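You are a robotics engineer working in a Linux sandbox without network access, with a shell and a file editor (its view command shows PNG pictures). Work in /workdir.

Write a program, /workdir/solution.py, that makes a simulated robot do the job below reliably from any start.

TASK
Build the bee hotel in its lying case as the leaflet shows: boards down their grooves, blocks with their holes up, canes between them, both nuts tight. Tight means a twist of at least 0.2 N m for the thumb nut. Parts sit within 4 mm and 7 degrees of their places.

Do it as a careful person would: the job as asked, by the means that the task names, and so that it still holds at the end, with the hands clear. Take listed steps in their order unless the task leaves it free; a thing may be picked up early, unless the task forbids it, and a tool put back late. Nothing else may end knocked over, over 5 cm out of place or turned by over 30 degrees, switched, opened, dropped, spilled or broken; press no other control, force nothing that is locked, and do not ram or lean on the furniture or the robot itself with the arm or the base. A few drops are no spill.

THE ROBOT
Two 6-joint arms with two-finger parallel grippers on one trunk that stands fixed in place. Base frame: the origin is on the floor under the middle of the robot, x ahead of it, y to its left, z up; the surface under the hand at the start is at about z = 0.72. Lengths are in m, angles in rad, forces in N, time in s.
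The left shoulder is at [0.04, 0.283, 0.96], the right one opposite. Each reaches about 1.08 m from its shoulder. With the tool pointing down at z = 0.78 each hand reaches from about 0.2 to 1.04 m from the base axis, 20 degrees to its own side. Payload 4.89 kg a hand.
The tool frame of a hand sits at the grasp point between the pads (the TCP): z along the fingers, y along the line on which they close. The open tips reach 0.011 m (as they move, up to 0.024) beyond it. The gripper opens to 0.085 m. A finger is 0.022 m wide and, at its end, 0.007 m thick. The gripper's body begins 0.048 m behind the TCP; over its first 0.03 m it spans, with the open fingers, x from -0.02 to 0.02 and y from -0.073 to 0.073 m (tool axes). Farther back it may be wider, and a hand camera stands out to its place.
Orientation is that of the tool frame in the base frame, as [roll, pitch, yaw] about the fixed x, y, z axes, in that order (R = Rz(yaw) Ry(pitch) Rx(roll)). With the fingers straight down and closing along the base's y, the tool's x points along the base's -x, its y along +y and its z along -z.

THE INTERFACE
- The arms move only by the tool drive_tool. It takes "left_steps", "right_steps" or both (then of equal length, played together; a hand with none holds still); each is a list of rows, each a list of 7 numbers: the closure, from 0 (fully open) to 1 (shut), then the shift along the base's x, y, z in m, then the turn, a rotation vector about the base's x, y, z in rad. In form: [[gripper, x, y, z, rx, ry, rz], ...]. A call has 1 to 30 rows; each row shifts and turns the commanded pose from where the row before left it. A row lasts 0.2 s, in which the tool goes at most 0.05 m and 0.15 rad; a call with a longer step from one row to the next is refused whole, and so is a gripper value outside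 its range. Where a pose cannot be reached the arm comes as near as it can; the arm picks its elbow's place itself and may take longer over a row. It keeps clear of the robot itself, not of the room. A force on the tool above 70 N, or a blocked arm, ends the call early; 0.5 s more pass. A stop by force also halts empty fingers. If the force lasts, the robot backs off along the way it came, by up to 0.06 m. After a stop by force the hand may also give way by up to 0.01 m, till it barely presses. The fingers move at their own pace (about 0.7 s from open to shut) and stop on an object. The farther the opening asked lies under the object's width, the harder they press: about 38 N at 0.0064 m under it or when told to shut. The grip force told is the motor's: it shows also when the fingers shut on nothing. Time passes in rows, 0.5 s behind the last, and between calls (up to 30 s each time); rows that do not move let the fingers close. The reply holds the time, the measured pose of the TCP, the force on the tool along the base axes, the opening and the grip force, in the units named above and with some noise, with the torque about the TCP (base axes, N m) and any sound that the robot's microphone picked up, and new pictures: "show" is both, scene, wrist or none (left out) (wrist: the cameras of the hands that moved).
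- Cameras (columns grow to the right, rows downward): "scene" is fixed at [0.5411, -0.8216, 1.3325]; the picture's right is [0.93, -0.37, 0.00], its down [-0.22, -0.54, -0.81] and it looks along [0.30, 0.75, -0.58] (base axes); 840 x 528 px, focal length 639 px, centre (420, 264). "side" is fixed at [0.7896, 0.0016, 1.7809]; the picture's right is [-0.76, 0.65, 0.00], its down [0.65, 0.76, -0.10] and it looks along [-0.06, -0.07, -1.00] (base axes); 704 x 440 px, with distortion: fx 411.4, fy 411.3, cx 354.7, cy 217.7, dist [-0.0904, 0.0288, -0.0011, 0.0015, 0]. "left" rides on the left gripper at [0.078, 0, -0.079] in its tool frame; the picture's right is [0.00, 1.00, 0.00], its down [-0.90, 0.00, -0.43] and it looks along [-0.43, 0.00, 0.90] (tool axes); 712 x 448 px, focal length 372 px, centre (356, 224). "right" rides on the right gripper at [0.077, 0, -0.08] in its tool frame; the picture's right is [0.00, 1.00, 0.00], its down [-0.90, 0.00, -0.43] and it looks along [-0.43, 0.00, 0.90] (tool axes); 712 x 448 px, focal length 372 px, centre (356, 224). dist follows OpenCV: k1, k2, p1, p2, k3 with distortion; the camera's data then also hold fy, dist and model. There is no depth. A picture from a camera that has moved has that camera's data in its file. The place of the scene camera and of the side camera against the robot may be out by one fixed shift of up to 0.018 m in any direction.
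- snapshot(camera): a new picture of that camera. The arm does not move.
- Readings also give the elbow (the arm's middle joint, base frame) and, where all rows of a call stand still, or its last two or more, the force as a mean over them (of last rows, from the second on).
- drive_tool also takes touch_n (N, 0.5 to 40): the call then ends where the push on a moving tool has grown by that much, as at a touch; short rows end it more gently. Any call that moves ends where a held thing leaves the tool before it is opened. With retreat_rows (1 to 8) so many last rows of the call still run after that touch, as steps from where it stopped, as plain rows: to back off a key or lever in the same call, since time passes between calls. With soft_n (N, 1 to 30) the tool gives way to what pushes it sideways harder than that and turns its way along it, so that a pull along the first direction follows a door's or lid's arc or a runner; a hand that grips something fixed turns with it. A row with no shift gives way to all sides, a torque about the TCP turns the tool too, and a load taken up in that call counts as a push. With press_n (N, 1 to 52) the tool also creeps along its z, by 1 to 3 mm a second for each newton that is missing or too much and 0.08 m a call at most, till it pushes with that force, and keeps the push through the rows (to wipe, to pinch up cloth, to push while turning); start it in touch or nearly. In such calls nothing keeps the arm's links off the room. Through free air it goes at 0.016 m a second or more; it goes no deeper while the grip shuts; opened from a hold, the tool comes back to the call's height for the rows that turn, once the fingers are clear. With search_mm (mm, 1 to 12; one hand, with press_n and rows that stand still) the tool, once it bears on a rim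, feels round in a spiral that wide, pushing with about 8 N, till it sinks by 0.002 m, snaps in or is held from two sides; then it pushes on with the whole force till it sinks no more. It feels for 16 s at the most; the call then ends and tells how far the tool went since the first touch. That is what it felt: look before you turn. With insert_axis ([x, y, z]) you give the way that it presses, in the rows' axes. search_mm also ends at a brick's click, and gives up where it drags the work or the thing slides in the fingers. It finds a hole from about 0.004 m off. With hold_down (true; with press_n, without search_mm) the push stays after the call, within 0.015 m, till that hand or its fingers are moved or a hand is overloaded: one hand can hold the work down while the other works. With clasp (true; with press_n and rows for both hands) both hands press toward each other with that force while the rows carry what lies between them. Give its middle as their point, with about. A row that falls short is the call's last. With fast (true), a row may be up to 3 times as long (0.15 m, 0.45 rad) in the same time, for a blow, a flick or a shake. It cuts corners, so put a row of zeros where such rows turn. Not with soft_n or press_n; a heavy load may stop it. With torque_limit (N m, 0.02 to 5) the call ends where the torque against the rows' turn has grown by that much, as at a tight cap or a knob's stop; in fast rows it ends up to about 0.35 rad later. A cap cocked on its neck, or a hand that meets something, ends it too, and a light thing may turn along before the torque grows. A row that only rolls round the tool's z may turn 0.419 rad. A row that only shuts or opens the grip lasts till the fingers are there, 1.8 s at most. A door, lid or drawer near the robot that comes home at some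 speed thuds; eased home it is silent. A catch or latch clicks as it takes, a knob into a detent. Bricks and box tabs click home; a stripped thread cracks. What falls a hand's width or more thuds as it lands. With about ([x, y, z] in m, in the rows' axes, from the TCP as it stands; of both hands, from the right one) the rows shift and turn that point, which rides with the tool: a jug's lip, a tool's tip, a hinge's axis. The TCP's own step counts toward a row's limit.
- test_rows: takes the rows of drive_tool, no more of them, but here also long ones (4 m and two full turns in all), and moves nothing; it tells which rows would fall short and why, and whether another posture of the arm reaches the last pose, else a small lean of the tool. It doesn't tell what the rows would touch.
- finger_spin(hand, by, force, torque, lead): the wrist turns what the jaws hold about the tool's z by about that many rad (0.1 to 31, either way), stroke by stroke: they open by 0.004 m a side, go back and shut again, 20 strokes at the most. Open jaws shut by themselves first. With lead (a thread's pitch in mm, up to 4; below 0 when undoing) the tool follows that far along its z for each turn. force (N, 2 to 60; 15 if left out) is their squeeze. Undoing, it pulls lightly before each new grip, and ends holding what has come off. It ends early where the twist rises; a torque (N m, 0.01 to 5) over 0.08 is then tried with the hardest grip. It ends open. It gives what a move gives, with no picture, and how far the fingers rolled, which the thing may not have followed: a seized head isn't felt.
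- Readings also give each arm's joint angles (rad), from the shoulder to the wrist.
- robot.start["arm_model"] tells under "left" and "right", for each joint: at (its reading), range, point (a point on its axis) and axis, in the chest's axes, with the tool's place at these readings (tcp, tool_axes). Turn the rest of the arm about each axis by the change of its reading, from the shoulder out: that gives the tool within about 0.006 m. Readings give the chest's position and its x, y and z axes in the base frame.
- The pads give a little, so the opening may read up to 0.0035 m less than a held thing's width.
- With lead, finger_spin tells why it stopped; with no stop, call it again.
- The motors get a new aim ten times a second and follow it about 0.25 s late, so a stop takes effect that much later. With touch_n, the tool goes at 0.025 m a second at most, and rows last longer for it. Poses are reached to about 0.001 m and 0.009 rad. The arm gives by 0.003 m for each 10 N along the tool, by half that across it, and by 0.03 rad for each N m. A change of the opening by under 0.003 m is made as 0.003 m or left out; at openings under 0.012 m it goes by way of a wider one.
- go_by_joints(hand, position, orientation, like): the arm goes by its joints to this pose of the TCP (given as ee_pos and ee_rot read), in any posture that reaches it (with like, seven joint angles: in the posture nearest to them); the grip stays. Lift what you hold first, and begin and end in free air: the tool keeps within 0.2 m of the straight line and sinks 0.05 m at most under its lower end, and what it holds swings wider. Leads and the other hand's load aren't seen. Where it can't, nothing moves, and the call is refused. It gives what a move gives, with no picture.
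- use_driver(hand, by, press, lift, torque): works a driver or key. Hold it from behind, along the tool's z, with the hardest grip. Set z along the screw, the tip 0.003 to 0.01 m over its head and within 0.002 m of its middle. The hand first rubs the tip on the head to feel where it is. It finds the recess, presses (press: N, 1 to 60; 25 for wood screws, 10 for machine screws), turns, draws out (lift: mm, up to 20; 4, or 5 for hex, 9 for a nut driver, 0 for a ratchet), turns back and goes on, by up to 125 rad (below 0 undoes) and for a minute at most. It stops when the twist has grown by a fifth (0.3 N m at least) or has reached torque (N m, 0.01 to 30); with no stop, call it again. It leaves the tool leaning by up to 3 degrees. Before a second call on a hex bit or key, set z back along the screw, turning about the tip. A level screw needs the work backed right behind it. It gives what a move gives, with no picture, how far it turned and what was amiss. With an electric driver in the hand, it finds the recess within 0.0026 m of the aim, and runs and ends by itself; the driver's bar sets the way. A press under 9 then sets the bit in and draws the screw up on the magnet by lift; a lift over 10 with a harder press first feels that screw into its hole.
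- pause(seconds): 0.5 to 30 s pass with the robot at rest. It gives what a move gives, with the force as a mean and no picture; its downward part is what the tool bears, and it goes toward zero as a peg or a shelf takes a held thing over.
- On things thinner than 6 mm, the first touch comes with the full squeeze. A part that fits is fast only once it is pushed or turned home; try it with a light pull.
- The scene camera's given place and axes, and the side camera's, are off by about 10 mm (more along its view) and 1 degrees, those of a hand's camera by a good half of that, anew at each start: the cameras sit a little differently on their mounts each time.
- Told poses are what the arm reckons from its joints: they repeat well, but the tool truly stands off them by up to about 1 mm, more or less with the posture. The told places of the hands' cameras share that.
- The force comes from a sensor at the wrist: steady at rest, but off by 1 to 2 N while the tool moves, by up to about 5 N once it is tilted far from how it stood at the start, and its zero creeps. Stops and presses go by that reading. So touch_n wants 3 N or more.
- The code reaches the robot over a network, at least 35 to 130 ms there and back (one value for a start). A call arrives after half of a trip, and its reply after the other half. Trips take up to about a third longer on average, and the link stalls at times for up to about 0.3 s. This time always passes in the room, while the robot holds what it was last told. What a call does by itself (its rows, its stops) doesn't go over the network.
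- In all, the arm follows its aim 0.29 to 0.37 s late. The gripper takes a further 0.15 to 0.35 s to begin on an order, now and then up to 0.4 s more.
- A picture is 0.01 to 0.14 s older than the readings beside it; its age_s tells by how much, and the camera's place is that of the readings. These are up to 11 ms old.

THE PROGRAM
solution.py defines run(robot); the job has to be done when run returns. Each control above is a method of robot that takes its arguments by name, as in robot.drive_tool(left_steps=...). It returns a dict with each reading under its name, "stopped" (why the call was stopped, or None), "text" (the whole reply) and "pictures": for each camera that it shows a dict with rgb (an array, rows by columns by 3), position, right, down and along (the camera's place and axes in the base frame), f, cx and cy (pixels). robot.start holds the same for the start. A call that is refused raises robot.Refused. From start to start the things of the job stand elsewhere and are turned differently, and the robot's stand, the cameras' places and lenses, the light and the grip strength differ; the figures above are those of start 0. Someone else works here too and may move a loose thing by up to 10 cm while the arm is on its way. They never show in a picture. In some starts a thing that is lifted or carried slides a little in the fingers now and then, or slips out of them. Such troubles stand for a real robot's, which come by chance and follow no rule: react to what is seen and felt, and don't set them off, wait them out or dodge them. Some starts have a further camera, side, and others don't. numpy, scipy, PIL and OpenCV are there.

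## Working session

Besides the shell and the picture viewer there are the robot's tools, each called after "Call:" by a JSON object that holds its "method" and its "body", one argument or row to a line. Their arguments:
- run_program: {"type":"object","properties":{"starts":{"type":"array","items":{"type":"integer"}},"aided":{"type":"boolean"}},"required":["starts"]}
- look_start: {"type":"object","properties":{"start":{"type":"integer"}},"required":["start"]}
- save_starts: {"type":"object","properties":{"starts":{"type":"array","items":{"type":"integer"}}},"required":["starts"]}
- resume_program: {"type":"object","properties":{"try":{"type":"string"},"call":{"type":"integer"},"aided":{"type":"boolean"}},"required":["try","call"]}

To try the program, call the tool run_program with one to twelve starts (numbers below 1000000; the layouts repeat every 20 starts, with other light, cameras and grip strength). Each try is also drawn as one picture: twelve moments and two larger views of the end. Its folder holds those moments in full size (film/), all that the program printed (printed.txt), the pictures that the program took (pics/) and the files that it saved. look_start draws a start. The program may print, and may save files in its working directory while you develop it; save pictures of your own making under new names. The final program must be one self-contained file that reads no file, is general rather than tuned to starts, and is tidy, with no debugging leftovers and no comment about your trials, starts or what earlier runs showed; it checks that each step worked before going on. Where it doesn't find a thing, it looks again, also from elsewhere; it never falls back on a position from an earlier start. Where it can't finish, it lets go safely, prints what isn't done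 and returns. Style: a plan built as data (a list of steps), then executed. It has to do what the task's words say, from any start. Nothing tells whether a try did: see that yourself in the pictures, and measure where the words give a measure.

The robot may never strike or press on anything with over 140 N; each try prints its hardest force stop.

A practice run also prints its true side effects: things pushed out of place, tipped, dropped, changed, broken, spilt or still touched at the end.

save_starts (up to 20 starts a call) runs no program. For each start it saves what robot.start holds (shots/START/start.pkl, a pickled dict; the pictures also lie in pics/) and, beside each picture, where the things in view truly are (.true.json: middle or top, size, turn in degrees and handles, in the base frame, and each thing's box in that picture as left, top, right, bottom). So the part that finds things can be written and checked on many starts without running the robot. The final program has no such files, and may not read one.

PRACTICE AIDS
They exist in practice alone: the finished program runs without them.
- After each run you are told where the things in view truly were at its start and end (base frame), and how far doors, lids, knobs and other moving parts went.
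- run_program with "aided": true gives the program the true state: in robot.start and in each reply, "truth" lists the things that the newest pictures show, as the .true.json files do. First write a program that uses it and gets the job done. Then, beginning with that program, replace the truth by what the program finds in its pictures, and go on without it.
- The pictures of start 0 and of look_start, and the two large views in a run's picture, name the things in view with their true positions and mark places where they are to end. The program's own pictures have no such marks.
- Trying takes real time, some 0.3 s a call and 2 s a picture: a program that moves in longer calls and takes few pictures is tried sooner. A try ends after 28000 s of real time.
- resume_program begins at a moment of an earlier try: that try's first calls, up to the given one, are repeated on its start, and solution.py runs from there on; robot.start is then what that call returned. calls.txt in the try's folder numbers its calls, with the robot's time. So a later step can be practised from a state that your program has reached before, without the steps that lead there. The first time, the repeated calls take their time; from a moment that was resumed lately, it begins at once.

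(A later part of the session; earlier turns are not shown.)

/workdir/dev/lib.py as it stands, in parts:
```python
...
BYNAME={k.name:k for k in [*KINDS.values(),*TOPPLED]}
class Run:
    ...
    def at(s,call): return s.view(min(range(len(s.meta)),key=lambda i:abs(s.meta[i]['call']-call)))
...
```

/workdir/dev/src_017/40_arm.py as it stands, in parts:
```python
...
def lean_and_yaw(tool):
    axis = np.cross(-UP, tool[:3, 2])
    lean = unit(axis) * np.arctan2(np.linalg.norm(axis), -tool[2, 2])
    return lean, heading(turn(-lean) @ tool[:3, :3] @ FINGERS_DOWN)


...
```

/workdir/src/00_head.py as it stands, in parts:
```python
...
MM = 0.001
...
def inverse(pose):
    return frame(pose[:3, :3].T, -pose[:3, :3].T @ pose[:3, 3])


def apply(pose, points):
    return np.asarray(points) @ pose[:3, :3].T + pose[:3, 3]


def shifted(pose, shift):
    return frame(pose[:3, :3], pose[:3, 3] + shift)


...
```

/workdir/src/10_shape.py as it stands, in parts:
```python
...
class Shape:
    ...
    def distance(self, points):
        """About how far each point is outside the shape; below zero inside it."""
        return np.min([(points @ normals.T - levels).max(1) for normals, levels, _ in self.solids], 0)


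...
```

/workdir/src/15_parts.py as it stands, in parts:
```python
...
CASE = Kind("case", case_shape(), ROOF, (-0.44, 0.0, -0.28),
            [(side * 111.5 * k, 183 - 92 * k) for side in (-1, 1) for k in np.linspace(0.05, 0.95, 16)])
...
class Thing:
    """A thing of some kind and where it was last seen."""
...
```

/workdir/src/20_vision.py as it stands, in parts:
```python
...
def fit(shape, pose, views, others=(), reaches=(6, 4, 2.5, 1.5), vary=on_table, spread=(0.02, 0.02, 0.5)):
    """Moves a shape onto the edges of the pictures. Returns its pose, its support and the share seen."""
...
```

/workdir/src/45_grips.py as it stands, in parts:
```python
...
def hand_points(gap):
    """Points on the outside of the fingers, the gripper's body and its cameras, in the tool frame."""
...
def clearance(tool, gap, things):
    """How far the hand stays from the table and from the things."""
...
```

```bash
cd /workdir && cat src/90_plan.py dev/trace.py dev/x6.py dev/lg dev/res.py
```

```text
# ------------------------------------------------------------------------------------------------
# The plan
# ------------------------------------------------------------------------------------------------
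# action: what does the step and checks it; seat: the part's pose in the case;
# rims: the levels (mm) of the edges that its foot has to get past; suits: which grips will do
Step = namedtuple("Step", "label action kind seat rims suits", defaults=[None] * 4)
ATTEMPTS = 5


def seat_at(x, y, z, yaw=0.0):
    return flat(x * MM, y * MM, yaw, z * MM)


def any_grip(grip):
    return True


def upright(grip):
    return grip.lean == 0


def across(grip):
    return grip.lean == 0 and grip.width > 0.045


PLAN = [
    Step("survey", Builder.get_bearings),
    Step("shelf", Builder.build_in, SHELF, seat_at(0, 85, FLOOR), [WALL], any_grip),
    Step("left divider", Builder.build_in, DIVIDER, seat_at(-30, 39.8, FLOOR, np.pi / 2), [WALL], any_grip),
    Step("right divider", Builder.build_in, DIVIDER, seat_at(30, 39.8, FLOOR, np.pi / 2), [WALL], any_grip),
    Step("lower timber block", Builder.build_in, TIMBER, seat_at(-59.5, 19.6, FLOOR), [WALL], across),
    Step("upper timber block", Builder.build_in, TIMBER, seat_at(59.5, 59.1, FLOOR), [WALL], across),
    Step("upper clay block", Builder.build_in, CLAY, seat_at(-59.5, 59.1, FLOOR), [72, WALL], across),
    Step("lower clay block", Builder.build_in, CLAY, seat_at(59.5, 19.8, FLOOR), [72, WALL], across),
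    Step("first cane", Builder.build_in, CANE, seat_at(-12.8, 13.2, FLOOR), [WALL], upright),
    Step("second cane", Builder.build_in, CANE, seat_at(-12.8, 65.8, FLOOR), [WALL], upright),
    Step("third cane", Builder.build_in, CANE, seat_at(12.8, 13.2, FLOOR), [74, WALL], upright),
    Step("fourth cane", Builder.build_in, CANE, seat_at(12.8, 65.8, FLOOR), [74, WALL], upright),
    Step("fifth cane", Builder.build_in, CANE, seat_at(-12.8, 39.5, FLOOR), [74, WALL], upright),
    Step("sixth cane", Builder.build_in, CANE, seat_at(12.8, 39.5, FLOOR), [74, WALL], upright),
    Step("gable", Builder.build_in, GABLE, seat_at(0, 110, POST), [STUD, WALL], upright),
    Step("left nut", Builder.screw_on, NUT, seat_at(-42, 110, POST + 8), [STUD], upright),
    Step("right nut", Builder.screw_on, NUT, seat_at(42, 110, POST + 8), [STUD], upright),
]


def carry_out(builder, step):
    """Does a step, beginning it anew after any trouble. Returns whether it got done."""
    for _ in range(ATTEMPTS):
        try:
            builder.recover()
            step.action(builder, step)
            return True
        except builder.troubles as trouble:
            print(f"{step.label}: {trouble}")
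    return False


def run(robot):
    builder, to_do = Builder(robot), list(PLAN)
    while to_do and carry_out(builder, to_do[0]):
        del to_do[0]
    builder.withdraw()
    print("Not done: " + ", ".join(step.label for step in to_do) if to_do else "The bee hotel is built.")


# ---- development trace
import pickle, time, traceback, sys
_LOG = open('log.txt', 'w'); _PICS = []; _S = {'calls': 0, 't': 0.0, 'b': None, 'states': []}
def _w(*a):
    print(f"[{_S['calls']:4d} {_S['t']:6.1f}]", *a, file=_LOG, flush=True)
def _f(v, k=1000, n=1): return '(' + ' '.join(f'{x*k:.{n}f}' for x in v) + ')'
def _p(T): return _f(T[:3, 3]) + _f(Rotation.from_matrix(T[:3, :3]).as_rotvec(), 1000, 0)
def _more(rep): return ' / '.join(l for l in rep['text'].split('\n') if l and not l.startswith(('left_', 'right_', 'chest', 't:')) and 'joints allow' not in l).replace('the force on the tool changed by as much as was asked', 'TOUCH').replace("; the commanded pose now lies on the row's line, as far along as the tool got", '')
class _Robot:
    def __init__(s, r): s._r = r; s.start = r.start; s.Refused = r.Refused
    def __getattr__(s, n):
        def call(**k):
            _S['calls'] += 1
            rep = getattr(s._r, n)(**k); _S['t'] = rep.get('t', _S['t']); _S['truth'] = rep.get('truth') or _S.get('truth'); _S['rep'] = rep
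            if n not in ('drive_tool', 'snapshot'):
                h = k.get('hand', 'right'); _w(n, k, _f(rep[h + '_ee_pos']), 'F', _f(rep[h + '_force'], 1), 'M', _f(rep[h + '_wrist_torque'], 1, 2), 'g', rep[h + '_finger_gap'], 'j6', rep[h + '_joint angles'][-1], '|', _more(rep))
            elif n == 'drive_tool': _S['more'] = _more(rep)[:260]
            return rep
        return call
_drive = Arm.drive
def _drive2(s, poses, **o):
    ok = _drive(s, poses, **o); b = _S['b']; e = ''
    if b.held is not None and b.bench.case is not None: e = 'part ' + _p(inverse(b.bench.case.pose) @ b.held.thing.pose)
    _w(f'  {s.name[0]} n{len(poses)}', ' '.join(f'{k[:2]}{v}' for k, v in o.items()), _f(s.pose[:3, 3]), 'e', _f(s.pose[:3, 3] - poses[-1][:3, 3]), _f(rotation_between(poses[-1], s.pose), 1000, 0), 'F', _f(s.force, 1), 'Mz', f'{s.torque[2]:.2f}', f'g{s.gap*1e3:.1f}/{s.squeeze:.0f}', e, _S.get('more', ''))
    return ok
Arm.drive = _drive2
def _state(b):
    T = lambda t: t and (t.kind.name, t.pose)
    return dict(call=_S['calls'], case=b.bench.case and b.bench.case.pose, rack=b.bench.rack and b.bench.rack.pose, sides=b.bench.sides, loose=[T(t) for t in b.bench.loose], built={k: T(t) for k, t in b.bench.built.items()},
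                held=b.held and (b.held.kind.name, b.held.in_hand, b.held.arm.name, tuple(b.held.grip)), cams={a.name: (a.camera.mount.copy(), a.camera.table_tone, a.camera.to_tool, a.opening) for a in b.arms})
_look = Arm.look
def _look2(s):
    v = _look(s); b = _S['b']
    _PICS.append(dict(_state(b), hand=s.name, tool=s.pose, gap=s.gap, truth=_S.get('truth'), mount=s.camera.mount.copy(), tone=s.camera.table_tone, by=sys._getframe(1).f_code.co_name+'/'+sys._getframe(2).f_code.co_name))
    _w('  look', s.name); return v
Arm.look = _look2
def _wrap(cls, name, say):
    if not hasattr(cls, name): return
    f = getattr(cls, name)
    def g(s, *a, **k):
        t0 = time.process_time()
        try: r = f(s, *a, **k)
        except Trouble as e:
            if not getattr(e, 'told', 0): _w('TROUBLE', name, e); e.told = 1; _S.setdefault('troubles', []).append(_S['calls'])
            raise
        m = say(s, r, *a)
        if m: _w(name, m, f'cpu {time.process_time()-t0:.1f}')
        return r
    setattr(cls, name, g)
_wrap(Builder, 'get_bearings', lambda s, r, *a: f'sides {_f(s.bench.sides)} mounts {_f(s.left.camera.mount)} {_f(s.right.camera.mount)} ' + ' '.join(f'{t.kind.name}{_f(t.position[:2],1000,0)}{t.quality:.2f}' for t in s.bench.loose))
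_wrap(Builder, 'fetch', lambda s, r, step: f'==== {step.label}: {s.held.arm.name} lean {np.degrees(s.held.grip.lean):.0f}')
_wrap(Builder, 'see_case', lambda s, r, *a: f'case q{s.bench.case.quality:.2f} {_p(s.bench.case.pose)}' + (f' hand q{s.held.quality:.2f} {_p(s.held.in_hand @ s.held.grip.hold)} part {_p(inverse(s.bench.case.pose) @ s.held.thing.pose)}' if s.held else ''))
_wrap(Bench, 'track', lambda s, r, t, v: f'{t.kind.name} {r} q{t.quality:.2f} {_p(t.pose)}')
_wrap(Bench, 'review', lambda s, r, v, p: f'{len(v)} views at {_f(p[:2],1000,0)}: ' + ' '.join(f'{t.kind.name}{_f(t.position,1000,0)}{t.quality:.2f}' for t in r) + ' hints ' + ' '.join(f'{t.kind.name}{_f(t.position[:2],1000,0)}{t.quality:.2f}' for t in s.hints if s.could_be(t))[:150])
_wrap(Builder, 'turn_up', lambda s, r, *a: 'done')
_wrap(Bench, 'height_of', lambda s, r, l, *a: f'{l} {r*1e3:.1f} {[float(x) for x in s.dev[0]]} {_p(s.dev[1])}')
for _n in ('set_down', 'draw_rack', 'search', 'press_home', 'find_case_again'): _wrap(Builder, _n, lambda s, r, *a: f'done {r}')
for _n in ('grasp', 'insert', 'build_in', 'recover', 'screw_on'): _wrap(Builder, _n, lambda *a: '')
PLAN[:] = [s._replace(action=getattr(Builder, s.action.__name__)) for s in PLAN]
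_init = Builder.__init__
def _init2(s, *a): _S['b'] = s; _init(s, *a)
Builder.__init__ = _init2
def _restore(b, m):
    K = {k.name: k for k in globals().values() if isinstance(k, Kind)}; K.update({k.name: k for k in TOPPLED}); n = b.bench; T = lambda t: Thing(K[t[0]], t[1])
    n.case, n.rack, n.sides, n.loose, n.built = Thing(CASE, m['case']), Thing(RACK, m['rack']), m['sides'], [T(t) for t in m['loose']], {k: T(t) for k, t in m['built'].items()}
    for a in b.arms: a.camera.mount, a.camera.table_tone, a.camera.to_tool, a.opening = m['cams'][a.name]
    if m['held']: b.held = Hold(getattr(b, m['held'][2]), K[m['held'][0]], Grip(*m['held'][3]), m['held'][1])
    _S['calls'] = m['call']
_run = run
def run(robot):
    try: _run(_Robot(robot))
    except SystemExit: pass
    except Exception: _w(traceback.format_exc()); print(traceback.format_exc()[-600:])
    pickle.dump(_PICS, open('views.pkl', 'wb')); print('troubles', _S.get('troubles'), 'built', len(_S['b'].bench.built))

# ---- injected drops
_P = {CANE: .35, NUT: .9, TIMBER: .4, CLAY: .4, DIVIDER: 0, SHELF: 0, GABLE: 0}
_grasp, _rise = Builder.grasp, Builder.rise
def _grasp2(s, c):
    _grasp(s, c); k = (len(s.bench.built))
    if 'rng' not in _S: _S['rng'] = np.random.default_rng(int(abs(s.bench.case.position[0]) * 1e6)); _S['dropped'] = set()
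    _w('GRASP', c.thing.kind.name, c.arm.name, f'lean {np.degrees(c.grip.lean):.0f} gap {c.arm.gap*1e3:.1f}')
    _S['drop'] = k not in _S['dropped'] and _S['rng'].random() < _P.get(c.thing.kind, 0); _S['dropped'].add(k)
def _rise2(s, arm):
    _rise(s, arm)
    if s.held and _S.pop('drop', 0):
        th, w, rng = s.held.thing, s.held.grip.width, _S['rng']; s.held = None
        if th.kind is not CANE and th.kind not in (SHELF, DIVIDER):
            arm.move(raised(arm.aim, .01) @ frame(turn([0, rng.choice([-1, 1]) * rng.uniform(.3, .7), 0])))
        arm.opening = w + .008; d = unit((s.bench.case.position - th.position) * [1, 1, 0]) * rng.choice([0, .01, .02]) + .001 * UP
        arm.drive([arm.within_reach(shifted(arm.aim, d * k)) for k in range(1, 5)])
        s.bench.lost = th; _w('DROP', th.kind.name, _f(th.position, 1000, 0)); raise Trouble('dropped ' + th.kind.name)
Builder.grasp, Builder.rise = _grasp2, _rise2
_review = Bench.review
def _review2(s, v, p):
    r = _review(s, v, p); _w('TRUTH', [(t['name'][-6:], *[round(x * 1e3) for x in t['centre']], t['tilt']) for t in _S.get('truth') or [] if t['name'].split()[-1] in ('cane', 'nut', 'block', 'divider', 'shelf') and t['tilt'] > 15]); return r
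Bench.review = _review2
#!/bin/bash
# lg RUN START FROM TO [width]
awk -F'[][]' -v a=$3 -v b=$4 '{split($2,x," "); if (x[1]>=a && x[1]<=b) print}' /workdir/runs/$1_start$2/log.txt | sed -E 's/stopped in row ([0-9]+) \((left|right) hand\):/@\1/; s/; the commanded pose is now the measured one//; s/ cpu [0-9.]+$//; s/^\[ */[/; s/  +/ /g' | grep -v " look " | cut -c1-${5:-190}
# usage: res.py RUN_startS CALL body.py  -> solution.py that resumes with the state of the last picture at or before CALL
import sys,pickle,base64,subprocess
M=pickle.load(open(f'/workdir/runs/{sys.argv[1]}/views.pkl','rb')); m=[x for x in M if x['call']<=int(sys.argv[2])][-1]; m={k:v for k,v in m.items() if k!='truth'}
print('resume at call',m['call'],m['by'],'held',m['held'] and m['held'][0],list(m['built']))
open('/tmp/res_extra.py','w').write(f"\nimport base64\n_M=pickle.loads(base64.b64decode({base64.b64encode(pickle.dumps(m))!r}))\n"+open(sys.argv[3]).read())
subprocess.run(['/workdir/dev/mk.sh','dev/trace.py','/tmp/res_extra.py'],cwd='/workdir')
```

```bash
cd /workdir && dev/lg 019 6 505 592 200 | cut -c1-210 | head -110
```

```text
[505 952.0] r n4 (881.7 -416.7 784.2) e (-0.2 0.2 0.1) (-1 -1 3) F (0.3 -0.2 -0.7) Mz -0.02 g26.1/42 part (361.1 199.9 30.4)(-1 -1 1635) 
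[506 953.1] r n2 (882.3 -416.4 841.7) e (0.4 0.5 0.1) (-1 -1 3) F (0.1 -0.2 -0.9) Mz -0.02 g26.1/41 part (360.7 200.5 87.9)(-1 -1 1635) 
[506 953.1] fetch ==== left nut: right lean 0
[507 956.6] r n14 (829.2 -6.8 847.5) e (0.4 0.3 0.1) (3 -3 2) F (0.1 -0.4 -0.4) Mz 0.00 g26.1/41 part (-42.4 110.5 93.6)(5 -1 2358) 
[508 956.6] see_case case q0.94 (716.6 -39.4 720.0)(0 0 -1663) hand q0.85 (0.1 -0.1 -0.3)(-0 1 0) part (-42.2 109.9 93.5)(6 -4 2360)
[509 958.0] r n2 (829.2 -6.9 834.7) e (-0.8 0.7 -0.9) (3 -3 3) F (0.3 -0.4 -0.1) Mz 0.02 g26.1/41 part (-42.7 109.2 80.6)(5 -1 2359) 
[510 960.0] r n6 (829.1 -7.0 829.3) e (-0.9 0.6 -0.3) (3 -3 3) F (-0.1 0.0 -0.8) Mz 0.03 g26.1/41 part (-42.6 109.1 75.2)(5 -1 2359) 
[511 960.0] see_case case q0.95 (716.6 -39.6 720.0)(0 0 -1663) hand q0.84 (0.1 -0.1 -0.3)(-0 1 -0) part (-42.1 110.0 75.4)(5 -4 2360)
[512 962.1] r n6 to5 (829.5 -6.8 820.0) e (-0.5 1.0 -0.4) (3 -3 4) F (0.2 -0.3 0.0) Mz 0.02 g26.1/41 part (-43.1 109.5 65.9)(5 -1 2360) 
[513 963.7] r n3 to5 (829.4 -7.1 818.4) e (-0.6 0.7 2.5) (1 -4 4) F (0.2 -0.3 0.8) Mz -0.02 g26.1/41 part (-42.7 109.5 64.3)(4 -4 2360) @3 TOUCH
[514 994.0] finger_spin {'hand': 'right', 'by': 6.283185307179586, 'torque': 0.3, 'lead': 1.0} (828.4 -6.9 816.9) F (0.2 -0.3 0.0) M (0.02 0.05 -0.01) g 0.0384 j6 -0.347 | fingers rolled: 6.283 / stro
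[515 994.0] see_case case q0.90 (716.0 -39.2 720.0)(0 -0 -1661)
[516 995.3] r n2 to5 (828.5 -7.2 824.0) e (-0.7 0.0 0.2) (-2 -1 -0) F (0.0 -0.6 -0.5) Mz -0.02 g38.4/0 
[517 997.1] r n5 (828.4 -7.2 820.0) e (-0.8 0.0 0.2) (-0 -0 -0) F (0.5 0.0 -0.1) Mz 0.02 g38.4/0 
[518 1065.1] finger_spin {'hand': 'right', 'by': 18.84955592153876, 'torque': 0.3, 'lead': 1.0} (828.7 -6.8 817.2) F (-0.1 -0.2 0.0) M (0.02 -0.01 0.00) g 0.0384 j6 2.625 | fingers rolled: 18.675 / st
[519 1065.1] see_case case q0.88 (714.7 -38.1 719.8)(-0 0 -1659)
[520 1066.4] r n2 to5 (827.1 -7.7 823.9) e (-0.9 -1.7 0.3) (0 -0 0) F (0.3 -0.5 0.3) Mz 0.00 g38.4/0 
[521 1068.2] r n5 (827.1 -7.6 819.7) e (-0.9 -1.6 0.1) (0 -0 0) F (-0.3 -0.2 -0.2) Mz 0.00 g38.4/0 
[522 1138.3] finger_spin {'hand': 'right', 'by': 18.84955592153876, 'torque': 0.3, 'lead': 1.0} (827.8 -6.9 818.4) F (-0.1 -0.1 -0.4) M (0.00 0.00 0.01) g 0.0381 j6 -0.017 | fingers rolled: 12.933 / s
[523 1139.8] r n4 (827.8 -7.0 844.1) e (0.0 -0.1 0.2) (-0 0 0) F (0.1 -0.3 -0.3) Mz -0.03 g38.1/0 
[524 1141.0] r n2 (827.8 -7.0 843.9) e (0.0 -0.1 -0.0) (-0 0 0) F (0.1 -0.1 -0.5) Mz -0.03 g38.1/0 
[525 1141.0] see_case case q0.95 (715.5 -38.9 719.9)(0 0 -1666)
[525 1141.0] height_of left nut 0.9 [0.84, 0.85, 0.51, 0.42, 0.44, 0.22, 0.1, 0.06, 0.12, 0.05] (-0.0 -0.0 0.9)(0 -0 -0)
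[526 1142.7] r n1 (827.8 -7.0 844.0) e (-0.5 0.7 0.2) (-0 0 0) F (0.0 -0.1 -0.3) Mz -0.02 g44.1/0 
[527 1146.6] r n16 (449.7 -448.1 999.6) e (-0.3 1.9 -0.4) (0 -2 0) F (0.2 0.2 -0.4) Mz 0.00 g44.1/0 
[528 1150.2] l n14 (758.3 327.0 845.2) e (0.4 -0.9 0.2) (7 2 -0) F (0.1 0.8 -0.4) Mz 0.01 g55.2/0 
[529 1150.2] track nut on its side True q0.60 (758.7 327.5 720.0)(0 0 728)
[530 1152.4] l n6 (759.3 327.3 778.7) e (0.6 -0.2 -0.3) (-1 2 4) F (0.3 0.9 -0.5) Mz 0.02 g41.1/0 
[531 1154.7] l n8 to5 (758.5 326.7 751.4) e (-0.2 -0.8 0.4) (-1 2 4) F (0.5 1.5 -0.5) Mz 0.02 g41.1/0 
[532 1154.7] track nut on its side True q0.73 (758.8 327.4 720.0)(0 0 763)
[533 1157.1] l n7 (758.4 327.2 750.9) e (-0.4 -0.2 -0.1) (1 1 -3) F (0.2 0.7 -0.5) Mz 0.01 g41.1/0 
[534 1157.1] track nut on its side True q0.74 (758.7 327.5 720.0)(0 0 779)
[535 1159.5] l n1 (758.3 327.3 750.9) e (0.1 -0.3 -0.1) (3 2 -3) F (0.3 1.1 -0.6) Mz 0.01 g25.2/42 
[535 1159.5] GRASP nut on its side left lean 0 gap 25.2
[536 1161.1] l n4 (758.3 327.3 780.4) e (0.1 -0.3 -0.6) (3 2 -3) F (0.2 1.1 -1.7) Mz 0.00 g25.2/42 part (-369.0 8.0 29.6)(2 4 2425) 
[537 1162.4] l n3 (758.4 327.5 844.4) e (0.2 -0.1 -0.6) (1 4 -3) F (0.5 1.4 -1.8) Mz 0.00 g25.2/41 part (-369.1 8.1 93.6)(-1 5 2425) 
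[538 1165.2] l n13 (590.3 31.1 844.6) e (0.6 0.9 -0.3) (10 -6 0) F (0.1 1.4 -1.2) Mz 0.01 g14.1/0 part (-58.0 -130.8 93.8)(10 7 1142) heard: thud / @11 the held thing left the tool
[538 1165.2] TROUBLE set_down the nut on its side slipped from the fingers
[539 1166.9] l n5 (616.9 16.5 900.3) e (-0.3 -0.3 0.3) (-3 2 0) F (0.0 1.2 -0.5) Mz 0.01 g84.9/0 
[541 1169.5] l n8 (400.7 200.6 1000.2) e (0.7 0.6 0.2) (-2 -3 1) F (0.3 0.8 -0.9) Mz 0.00 g84.9/0 
[542 1173.7] r n17 (592.6 63.0 901.5) e (-0.3 1.9 1.5) (-4 -3 -0) F (0.1 -0.5 -0.5) Mz 0.01 g85.2/0 
[544 1177.5] r n14 (448.3 -449.7 999.3) e (-1.7 0.3 -0.7) (2 5 2) F (0.3 0.1 -0.1) Mz -0.01 g85.2/0 
[545 1182.7] l n22 (568.3 14.4 899.4) e (1.5 1.1 -0.6) (-1 3 2) F (0.3 1.0 -0.8) Mz 0.02 g84.9/0 
[546 1182.7] review 3 views at (591 31): nut on its rim(622 82 720)0.69 hints 
[546 1182.7] TRUTH [('mb nut', 622, 81, 733, 90)]
[546 1182.7] search done None
[547 1192.0] l n20 (622.7 80.9 843.4) e (1.0 -1.3 -0.0) (-2 -1 -5) F (0.4 0.8 -0.6) Mz 0.02 g56.1/0 
[548 1192.0] track nut on its rim True q0.74 (621.7 81.3 720.0)(0 0 -306)
[549 1194.2] l n6 (622.1 81.7 777.3) e (0.4 0.4 -0.1) (-1 2 -3) F (0.4 1.1 -0.2) Mz 0.02 g42.0/0 
[550 1196.5] l n8 to5 (621.2 80.9 748.9) e (-0.5 -0.4 -0.5) (-1 2 -3) F (0.7 0.8 -0.6) Mz 0.02 g42.0/0 
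[551 1196.5] track nut on its rim True q0.80 (621.4 81.4 720.0)(0 0 -302)
[552 1199.1] l n8 (622.4 82.4 749.1) e (1.0 1.0 -0.3) (-1 2 -6) F (0.4 1.0 -0.1) Mz 0.02 g42.0/0 
[553 1199.1] track nut on its rim True q0.79 (621.5 81.3 720.0)(0 0 -290)
[554 1201.6] l n8 (622.2 81.3 749.1) e (0.7 0.0 -0.3) (-1 2 -2) F (0.8 1.1 -0.5) Mz 0.02 g42.0/0 
[555 1201.6] track nut on its rim True q0.80 (621.4 81.5 720.0)(0 0 -293)
[556 1204.1] l n1 (622.3 81.3 749.3) e (0.8 0.4 0.1) (-1 2 -2) F (0.8 1.2 -0.6) Mz 0.02 g25.2/41 
[556 1204.1] GRASP nut on its rim left lean 0 gap 25.2
[557 1205.6] l n4 (621.9 81.2 779.4) e (0.4 0.3 0.2) (-1 2 -2) F (0.5 1.2 -1.9) Mz 0.00 g25.2/41 part (-110.8 -105.5 30.2)(-1 -1 1374) 
[558 1207.0] l n3 (622.1 81.5 843.5) e (0.6 0.6 0.3) (-1 2 -2) F (0.3 1.1 -1.9) Mz 0.01 g25.2/41 part (-111.1 -105.3 94.3)(-1 -1 1374) 
[559 1208.9] l n5 (591.3 29.9 843.2) e (0.5 0.3 -0.1) (-1 0 0) F (0.5 1.3 -1.6) Mz 0.02 g25.2/41 part (-57.1 -131.0 94.0)(-1 -0 1142) 
[561 1213.6] l n18 to5 (590.2 29.8 762.2) e (0.7 -0.2 0.1) (0 2 0) F (0.6 1.3 -0.7) Mz 0.03 g25.2/41 part (-56.5 -130.9 12.2)(-2 1 1142) 
[562 1217.0] l n16 to3 (590.5 30.0 749.6) e (1.0 -0.0 5.5) (0 2 0) F (-0.1 1.2 0.0) Mz 0.04 g25.2/41 part (-56.8 -130.6 -0.4)(-2 1 1142) @14 TOUCH
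[563 1218.4] l n1 (590.5 30.0 749.6) e (0.0 0.0 0.0) (0 0 0) F (0.4 0.8 -0.6) Mz 0.04 g31.5/0 
[564 1219.9] l n4 (590.2 30.1 779.6) e (-0.3 0.1 -0.0) (0 0 0) F (0.4 0.8 -1.4) Mz 0.01 g31.5/0 
[565 1221.3] l n3 (589.7 30.0 844.2) e (-0.8 0.0 0.2) (0 0 0) F (0.5 1.0 -1.5) Mz 0.00 g31.5/0 
[565 1221.3] set_down done None
[566 1224.0] l n10 (602.0 22.6 839.3) e (-0.5 -0.2 -0.1) (1 -0 -1) F (-0.1 0.8 0.1) Mz 0.09 g55.5/0 
[567 1224.0] track nut on its rim True q0.68 (589.5 30.0 720.0)(0 0 -521)
[568 1226.2] l n6 (602.8 23.3 773.0) e (0.8 0.4 -0.3) (1 -0 -4) F (0.3 0.8 -0.1) Mz 0.13 g41.7/0 
[569 1228.3] l n8 to5 (602.1 23.0 748.5) e (0.1 0.1 3.2) (0 -2 -4) F (0.2 0.7 0.1) Mz 0.10 g41.7/0 @8 TOUCH
[569 1228.3] TROUBLE grasp the left hand did not get there (@8 the force on the tool changed by as much as was asked; the commanded pose now lies on the row's line, as far along as the tool got)
[570 1229.7] l n1 (601.9 23.1 748.4) e (-0.2 0.1 -0.1) (0 0 0) F (0.0 1.0 0.0) Mz 0.11 g47.7/0 
[571 1231.2] l n4 (601.9 23.3 778.6) e (-0.2 0.3 0.1) (0 0 0) F (0.1 0.1 -0.3) Mz 0.02 g47.7/0 
[572 1232.6] l n3 (601.7 23.0 843.9) e (-0.4 0.0 -0.2) (0 0 0) F (0.3 0.5 -0.7) Mz 0.07 g47.7/0 
[573 1234.2] l n4 (602.2 23.1 839.6) e (0.2 0.2 0.2) (0 -2 -4) F (0.7 0.1 -0.1) Mz 0.08 g55.5/0 
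[574 1234.2] track nut on its rim True q0.68 (589.5 30.4 720.0)(0 0 -525)
[575 1236.3] l n6 (602.5 22.8 773.4) e (0.5 -0.4 0.1) (2 1 0) F (0.0 0.6 0.4) Mz 0.11 g41.7/0 
[576 1238.4] l n8 to5 (602.2 22.7 748.9) e (0.2 -0.5 3.6) (2 1 0) F (0.1 0.5 -0.1) Mz 0.09 g41.7/0 @7 TOUCH
[576 1238.4] TROUBLE grasp the left hand did not get there (@7 the force on the tool changed by as much as was asked; the commanded pose now lies on the row's line, as far along as the tool got)
[577 1239.8] l n1 (602.2 22.7 749.1) e (0.0 0.0 0.2) (0 0 0) F (0.4 0.5 -0.1) Mz 0.09 g47.7/0 
[578 1241.3] l n4 (602.4 22.6 779.2) e (0.2 -0.1 0.3) (0 0 -0) F (-0.1 0.5 -0.4) Mz 0.06 g47.7/0 
[579 1242.6] l n3 (602.5 22.7 843.9) e (0.3 0.0 0.1) (0 -1 -1) F (-0.2 0.5 -0.5) Mz 0.05 g47.7/0 
[580 1244.2] l n4 (602.0 23.7 839.8) e (-0.0 0.5 0.4) (2 1 0) F (-0.1 0.5 0.1) Mz 0.07 g55.5/0 
[581 1244.2] track nut on its rim True q0.67 (589.6 30.3 720.0)(0 0 -524)
[582 1246.4] l n6 (603.0 22.7 773.1) e (0.9 -0.4 -0.2) (2 1 -1) F (0.1 0.5 -0.1) Mz 0.07 g41.7/0 
[583 1248.4] l n8 to5 (602.4 23.5 749.3) e (0.3 0.4 4.0) (1 -0 -1) F (0.5 0.6 0.1) Mz 0.10 g41.7/0 @7 TOUCH
[583 1248.4] TROUBLE grasp the left hand did not get there (@7 the force on the tool changed by as much as was asked; the commanded pose now lies on the row's line, as far along as the tool got)
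[584 1249.8] l n1 (602.4 23.5 749.3) e (0.0 0.0 0.0) (1 2 0) F (0.4 0.7 0.0) Mz 0.11 g48.0/0 
[585 1251.4] l n4 (602.3 23.2 779.2) e (-0.1 -0.3 -0.1) (-0 -1 0) F (0.6 0.8 -0.3) Mz 0.13 g48.0/0 
[586 1252.7] l n3 (602.5 23.2 844.0) e (0.1 -0.3 -0.0) (-0 -1 -0) F (0.1 0.8 -0.2) Mz 0.09 g48.0/0 
[587 1254.3] l n4 (602.4 23.3 839.1) e (0.3 0.2 -0.3) (2 1 -1) F (0.3 0.4 -0.1) Mz 0.07 g56.1/0 
[588 1254.3] track nut on its rim True q0.67 (589.5 30.4 720.0)(0 0 -522)
[589 1256.4] l n6 (602.7 22.6 773.4) e (0.7 -0.6 0.1) (2 1 -3) F (0.5 0.3 -0.1) Mz 0.09 g42.0/0 
[590 1258.5] l n8 to5 (602.3 23.2 748.8) e (0.3 0.0 3.5) (0 -2 -3) F (0.5 0.5 -0.1) Mz 0.10 g42.0/0 @7 TOUCH
[590 1258.5] TROUBLE grasp the left hand did not get there (@7 the force on the tool changed by as much as was asked; the commanded pose now lies on the row's line, as far along as the tool got)
[591 1259.7] l n1 (602.3 23.3 749.0) e (0.0 0.1 0.2) (1 2 -0) F (0.8 0.2 -0.1) Mz 0.08 g48.0/0 
[592 1261.2] l n4 (602.2 23.4 778.8) e (-0.1 0.2 0.0) (1 2 0) F (0.0 0.4 -0.5) Mz 0.05 g48.0/0 
```

```bash
cd /workdir && ls runs/019_start6 runs/019_start6/film | head -40; cat dev/crop.py dev/zoom.py; sed -n 560,572p runs/019_start6/calls.txt | cut -c1-200
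```

```text
runs/019_start6:
calls.txt
film
film.png
log.txt
pics
printed.txt
solution.py
views.pkl

runs/019_start6/film:
00_0s.png
01_55s.png
02_116s.png
03_165s.png
04_209s.png
05_309s.png
06_385s.png
07_535s.png
08_664s.png
09_913s.png
10_1138s.png
11_1266s.png
# crop.py RUN:START:CALL ... -> view/a.png, centre crops
import sys; sys.path.insert(0,'/workdir/dev')
from lib import *
full='-f' in sys.argv; A=[a for a in sys.argv[1:] if a[0]!='-']; ims=[]
for a in A:
    r,s,c=a.split(':'); v=Run(f'{r}_start{s}').at(int(c)); im=v.rgb.copy() if full else v.rgb[130:430,196:516].copy()
    cv2.putText(im,f'{s}:{v.m["call"]}',(4,14),0,.5,(255,255,255),1); ims.append(im)
n=2 if full else 4
while len(ims)%n: ims.append(0*ims[0])
Image.fromarray(np.vstack([np.hstack(ims[i:i+n]) for i in range(0,len(ims),n)])).save('/workdir/view/a.png')
# zoom.py RUN_startS x y z radius_px call... : crops round a world point
from lib import *
import sys
def zoom(v,p,r=70,k=3):
    u=v.project(np.array(p)).astype(int); im=cv2.copyMakeBorder(v.rgb,400,400,400,400,cv2.BORDER_CONSTANT); u=np.clip(u,-200,[900,640])+400
    return cv2.resize(im[u[1]-r:u[1]+r,u[0]-r:u[0]+r],None,fx=k,fy=k,interpolation=cv2.INTER_CUBIC)
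if __name__=='__main__':
    rows=[]
    for spec in ' '.join(sys.argv[1:]).split(' / '):
        a=spec.split(); R=Run(a[0]); p=[float(x) for x in a[1:4]]
        rows.append(np.hstack([zoom(R.at(int(c)),p,int(a[4]),130/int(a[4])) for c in a[5:]]))
    w=max(r.shape[1] for r in rows); Image.fromarray(np.vstack([np.pad(r,((0,0),(0,w-r.shape[1]),(0,0))) for r in rows])).save('/workdir/view/a.png')
560 1209.0 s snapshot
561 1213.6 s drive_tool
562 1217.0 s drive_tool
563 1218.4 s drive_tool
564 1219.9 s drive_tool
565 1221.3 s drive_tool
566 1224.0 s drive_tool
567 1224.1 s snapshot
568 1226.2 s drive_tool
569 1228.3 s drive_tool
570 1229.7 s drive_tool
571 1231.2 s drive_tool
572 1232.6 s drive_tool
```

```bash
cd /workdir && dev/lg 019 10 150 200 200 | cut -c1-200 | grep -v "^\[[0-9. ]*\] [lr] n" | head -40; echo; dev/lg 019 12 440 1100 220 | grep -v "^\[[0-9. ]*\] [lr] n" | cut -c1-180 | head -60
```

```text
[154 290.2] see_case case q0.94 (628.3 -72.4 720.1)(-0 -0 -1518)
[154 290.2] height_of lower timber block 0.7 [0.8, 0.8, 0.1, 0.0, 0.17, 0.2, 0.13, 0.02, 0.06, 0.05] (0.1 0.2 0.7)(0 0 -2)
[157 294.3] track timber block on its side True q0.77 (698.8 -245.7 720.0)(0 0 2853)
[160 298.5] track timber block on its side True q0.67 (699.3 -245.6 720.0)(0 0 2858)
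[161 300.2] GRASP timber block on its side right lean 0 gap 49.6
[170 317.4] set_down done None
[173 327.9] track timber block on its side True q0.73 (499.9 -31.3 720.0)(-0 -0 -2626)
[176 332.0] track timber block on its side False q0.73 (499.9 -31.3 720.0)(-0 -0 -2626)
[176 332.0] TROUBLE grasp the timber block on its side is not between the fingers
[188 360.9] review 3 views at (500 -31): timber block on its side(500 -30 720)0.76 hints 
[188 360.9] TRUTH [(' block', 499, -30, 739, 90)]
[188 360.9] search done None
[191 380.3] track timber block on its side True q0.78 (499.9 -31.0 720.0)(-0 -0 -2628)
[194 384.4] track timber block on its side False q0.78 (499.9 -31.0 720.0)(-0 -0 -2628)
[194 384.4] TROUBLE grasp the timber block on its side is not between the fingers

[442 799.9] track nut True q0.80 (661.5 -574.5 720.0)(0 0 -444)
[445 804.2] track nut True q0.87 (661.4 -574.3 720.0)(0 0 -444)
[446 806.7] GRASP nut right lean 8 gap 26.0
[450 812.8] DROP nut (661 -575 808)
[450 812.8] TROUBLE fetch dropped nut
[455 824.5] review 2 views at (661 -575): nut upside down(699 -584 720)0.88 hints 
[455 824.5] TRUTH [('o cane', 640, -117, 761, 180), ('o cane', 640, -143, 761, 180)]
[455 824.5] search done None
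[457 833.3] track nut upside down True q0.81 (699.6 -583.4 720.0)(0 0 -678)
[460 837.7] track nut upside down True q0.78 (699.5 -583.9 720.0)(0 0 -678)
[462 840.3] track nut upside down True q0.77 (699.7 -583.8 720.0)(0 0 -678)
[463 842.8] GRASP nut upside down right lean 8 gap 26.0
[472 862.6] set_down done None
[474 864.6] track nut upside down True q0.83 (590.8 60.8 720.0)(0 0 524)
[477 869.0] track nut upside down True q0.83 (590.5 60.9 720.0)(0 0 524)
[479 871.6] track nut upside down True q0.81 (590.8 60.9 720.0)(0 0 524)
[481 874.0] track nut upside down True q0.82 (590.7 60.9 720.0)(0 0 524)
[483 878.2] GRASP nut upside down right lean 0 gap 26.0
[492 894.5] set_down done None
[494 896.3] track nut upside down True q0.86 (589.8 58.9 720.0)(0 0 524)
[497 900.7] track nut upside down True q0.82 (589.7 58.8 720.0)(0 0 524)
[498 903.6] GRASP nut upside down right lean 0 gap 26.0
[507 920.2] set_down done None
[509 922.0] track nut upside down True q0.81 (590.8 61.3 720.0)(0 0 524)
[512 926.4] track nut upside down True q0.83 (590.7 61.5 720.0)(0 0 524)
[513 928.2] GRASP nut upside down right lean 0 gap 26.0
[522 944.5] set_down done None
[524 946.2] track nut upside down True q0.82 (590.5 60.0 720.0)(0 0 524)
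[527 950.6] track nut upside down True q0.83 (590.4 60.0 720.0)(0 0 524)
[528 952.2] GRASP nut upside down right lean 0 gap 26.0
[537 968.7] set_down done None
[539 970.5] track nut upside down True q0.85 (590.8 59.7 720.0)(0 0 524)
[542 974.9] track nut upside down True q0.82 (590.8 59.5 720.0)(0 0 524)
[543 977.3] GRASP nut upside down right lean 0 gap 26.0
[552 993.6] set_down done None
[554 995.4] track nut upside down True q0.84 (590.7 60.1 720.0)(0 0 524)
[557 999.8] track nut upside down True q0.81 (591.0 60.4 720.0)(0 0 524)
[558 1001.6] GRASP nut upside down right lean 0 gap 26.0
[567 1018.0] set_down done None
[569 1019.9] track nut upside down True q0.83 (590.2 59.6 720.0)(0 0 524)
[572 1024.2] track nut upside down True q0.83 (590.5 59.6 720.0)(0 0 524)
[573 1026.1] GRASP nut upside down right lean 0 gap 26.0
[582 1042.6] set_down done None
[584 1044.4] track nut upside down True q0.85 (590.3 60.1 720.0)(0 0 524)
[587 1048.8] track nut upside down True q0.81 (590.5 60.2 720.0)(0 0 524)
[588 1050.6] GRASP nut upside down right lean 0 gap 26.0
[597 1067.4] set_down done None
[597 1067.4] TROUBLE fetch no hand can bring the left nut to its place
[600 1070.4] track nut upside down True q0.80 (590.1 60.1 720.0)(0 0 524)
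[603 1074.8] track nut upside down True q0.82 (589.9 60.2 720.0)(0 0 524)
[604 1076.6] GRASP nut upside down right lean 0 gap 26.0
[613 1093.8] set_down done None
[615 1095.6] track nut upside down True q0.83 (591.2 60.4 720.0)(0 0 524)
[618 1100.0] track nut upside down True q0.80 (591.2 60.5 720.0)(0 0 524)
[619 1101.8] GRASP nut upside down right lean 0 gap 26.0
[628 1119.0] set_down done None
[630 1120.8] track nut upside down True q0.82 (591.4 60.1 720.0)(0 0 524)
[633 1125.2] track nut upside down True q0.83 (591.3 59.9 720.0)(0 0 524)
[634 1127.8] GRASP nut upside down right lean 0 gap 26.0
[643 1144.2] set_down done None
```

```bash
cd /workdir && cat dev/lib.py && cat dev/ov.py | head -40 && python dev/crop.py -f 019:10:173 019:10:176 019:6:567 019:6:555
```

```text
from common import *
import time
np.set_printoptions(precision=3,suppress=True,linewidth=170)
for f in sorted(glob.glob('/workdir/src/*.py')): exec(compile(open(f).read(),f,'exec'))
KINDS={'hotel case':CASE,'grooved shelf':SHELF,'divider':DIVIDER,'timber block':TIMBER,'clay block':CLAY,'bamboo cane':CANE,'yellow gable':GABLE,'thumb nut':NUT}
def tthing(t):
    k=KINDS[t['name']]; T=flat(*t['centre'][:2],np.radians(t['yaw']),t['foot_top_z'][0])
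    return Thing(k,T@flat(0,{CASE:-.0895,GABLE:-.0225}.get(k,0)))
def mkview(pic,cam,tool,gap,**kw):
    v=View(pic,cam,gap); v.tool=tool; v.rgb=pic['rgb']; v.__dict__.update(kw); return v
def old(run,s):
    D=pickle.load(open(f'/workdir/runs/{run}_start{s}/log.pkl','rb')); C={h:Camera() for h in ('left','right')}; V=[]
    for l in D['log']:
        h=l['hand']
        if run=='006': V.append(mkview(l['pic'],C[h],l['tool'],l['gap'],tag=l['tag'],hand=h))
        else: V.append(mkview(l['rep']['pictures'][h],C[h],frame(Rot.from_euler('xyz',l['move'][h+'_ee_rot']).as_matrix(),l['move'][h+'_ee_pos']),OPEN,tag=l['tag'],hand=h))
    cal=pickle.load(open('/workdir/dev/'+('cal6.pkl' if run=='006' else 'cal.pkl'),'rb'))
    for h in C:
        C[h].mount[:]=cal[s,h][0]+(0 if run=='006' else np.r_[0,-.0013,.0027,0,0,0])
        P=np.array([(x,y,.72) for x in np.arange(.46,.85,.01) for y in np.arange(-.55,.33,.01)]); ref=[]
        for v in V:
            if v.tag=='survey' and v.hand==h: u=v.project(P); ref.append(v.tones_at(u[v.inside(u)]))
        C[h].table_tone=np.median(np.concatenate(ref),0)
    return V,C,[tthing(t) for t in (D['truth'] if run=='006' else truth(s%20))]
OLD=[('006',s) for s in (2,5,26,50,72,99)]+[('004',s) for s in (0,1,23,44,65,88,113,134,155,177)]
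def draw(v,things,others=(),k=2):
    im=cv2.resize(v.rgb,None,fx=k,fy=k,interpolation=cv2.INTER_CUBIC).clip(0,255).astype(np.uint8)
    for sh,T in things:
        e=Edges(v,sh,T,[o for o in others if o[1] is not T],2)
        for u,s,o in zip(v.project(apply(T,e.points)),e.strength,e.offsets):
            cv2.circle(im,tuple(int(round(a)) for a in (u+.5)*k-.5),1,(0,0,255) if s*np.exp(-.5*o*o)>.4 else (255,0,0),-1)
    return im
def rect(v,T,z,ext,res):
    X,Y=np.meshgrid(np.arange(ext[0],ext[1],res),np.arange(ext[3],ext[2],-res))
    return sample(v.rgb,v.project(apply(T,np.dstack([X,Y,0*X+z])*MM)))
BYNAME={k.name:k for k in [*KINDS.values(),*TOPPLED]}
class Run:
    def __init__(s,name):
        s.dir=glob.glob(f'/workdir/runs/{name}*')[0] if '_' not in name else f'/workdir/runs/{name}'; s.meta=pickle.load(open(s.dir+'/views.pkl','rb'))
    def at(s,call): return s.view(min(range(len(s.meta)),key=lambda i:abs(s.meta[i]['call']-call)))
    def view(s,i,cam=None):
        m=s.meta[i]; f=sorted((x for x in glob.glob(s.dir+'/pics/*.png') if '/000_' not in x),key=lambda x:int(x.split('/')[-1].split('_')[0]))[i][:-4]; pic=json.load(open(f+'.json')); pic['rgb']=np.array(Image.open(f+'.png').convert('RGB'))
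        if cam is None: cam=Camera(); cam.mount=m['mount'].copy(); cam.table_tone=m['tone']
        return mkview(pic,cam,m['tool'],m['gap'],m=m,hand=m['hand'])
# ov.py RUN:START:CALL ... -> view/a.png, whole pictures with the held part (as known AFTER the next picture unless -n) and the case drawn
import sys; sys.path.insert(0,'/workdir/dev')
from lib import *
A=[a for a in sys.argv[1:] if a[0]!='-']; ims=[]
for a in A:
    r,s,c=a.split(':'); R=Run(f'{r}_start{s}'); v=R.at(int(c)); m=v.m; th=[]
    if m['held']:
        h=Hold(None,BYNAME[m['held'][0]],Grip(*m['held'][3]),m['held'][1])
        if '-n' not in sys.argv: print(a,'measure',round(h.measure(v),2),(h.in_hand@h.grip.hold)[:3,3]*1e3)
        th.append((h.kind.shape,v.tool@h.in_hand))
    b=Bench(); b.case=Thing(CASE,m['case']); b.built={k:Thing(BYNAME[t[0]],t[1]) for k,t in m['built'].items()}
    if '-n' not in sys.argv: print(' case',b.track_case(v,[Thing(h.kind,th[0][1])] if th else []),round(b.case.quality,2))
    th.append(b.case.solid)
    im=draw(v,th,th+[t.solid for t in b.contents()],1); cv2.putText(im,f'{s}:{m["call"]}',(4,14),0,.5,(255,255,255),1); ims.append(im)
while len(ims)%2: ims.append(0*ims[0])
Image.fromarray(np.vstack([np.hstack(ims[i:i+2]) for i in range(0,len(ims),2)])).save('/workdir/view/a.png')
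```

View /workdir/view/a.png

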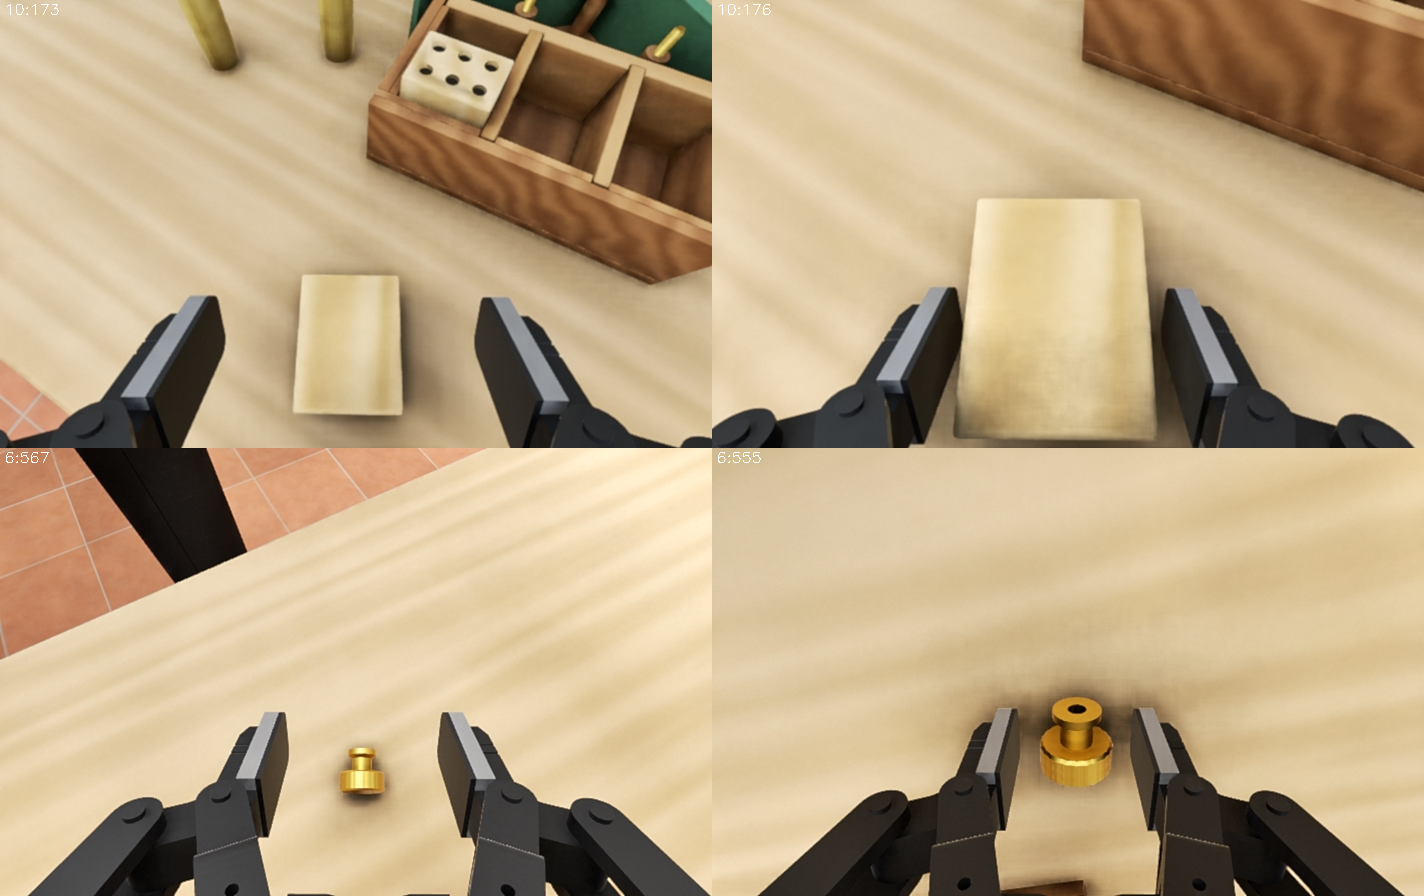

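```bash
cd /workdir/dev && cat > /tmp/a.py <<'E'
from lib import *
R=Run('019_start10'); v=R.at(176); m=v.m
th=[Thing(BYNAME[t[0]],t[1]) for t in m['loose'] if 'side' in t[0]][0]
print(fit(th.kind.shape,th.pose,[v],(),(5,3,2))[1:])
R=Run('019_start6'); v=R.at(567); m=v.m
case=Thing(CASE,m['case']); tool=shifted(v.tool,np.array([602.1,23,748.5])*MM-v.tool[:3,3])
print('clear',clearance(tool,.0417,[case]), 'lean',np.degrees(lean_and_yaw(tool)[0]))
P=apply(tool,hand_points(.0417)); d=CASE.shape.distance(apply(inverse(case.pose),P)); i=d.argsort()[:4]; print(hand_points(.0417)[i]*1e3,d[i]*1e3)
# case corners/edges in the tool frame
E=apply(inverse(tool)@case.pose,np.array([(x,-12,58) for x in range(-97,98,15)])*MM)*1e3; print(E.round(0))
print('lowest',P[:,2].min())
E
PYTHONPATH=. python /tmp/a.py
```

```text
Traceback (most recent call last):
  File "/tmp/a.py", line 1, in <module>
    from lib import *
  File "/workdir/dev/lib.py", line 1, in <module>
    from common import *
  File "/workdir/dev/common.py", line 1, in <module>
    import pickle, json, glob, numpy as np, cv2
ModuleNotFoundError: No module named 'cv2'
```

View /workdir/runs/019_start6/film/10_1138s.png

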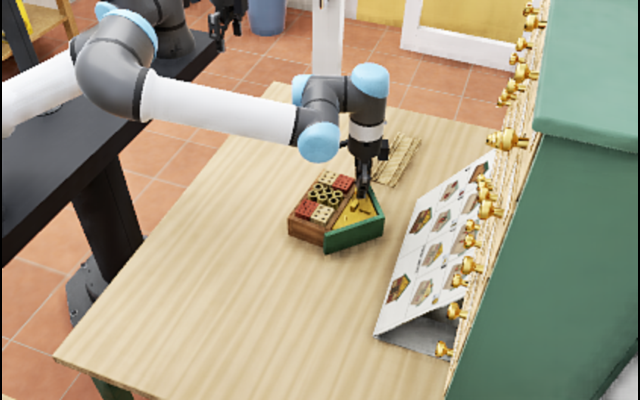

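```bash
cd /workdir/dev && cp /tmp/a.py t.py && python t.py
```

```text
(np.float64(0.48858795754794815), np.float64(0.276))
clear 0.005018838830520688 lean [24.08  41.514 -0.   ]
[[-40.  40. -90.]
 [-58.  22. -80.]
 [-20.  40. -90.]
 [-58.   0. -80.]] [ 5.019  8.294 17.202 17.446]
[[ -30.   86.  -78.]
 [ -35.   73.  -82.]
 [ -39.   59.  -87.]
 [ -43.   46.  -91.]
 [ -47.   32.  -96.]
 [ -51.   18. -101.]
 [ -55.    5. -105.]
 [ -59.   -9. -110.]
 [ -64.  -23. -115.]
 [ -68.  -36. -119.]
 [ -72.  -50. -124.]
 [ -76.  -64. -129.]
 [ -80.  -77. -133.]]
lowest 0.7256627100099499
```

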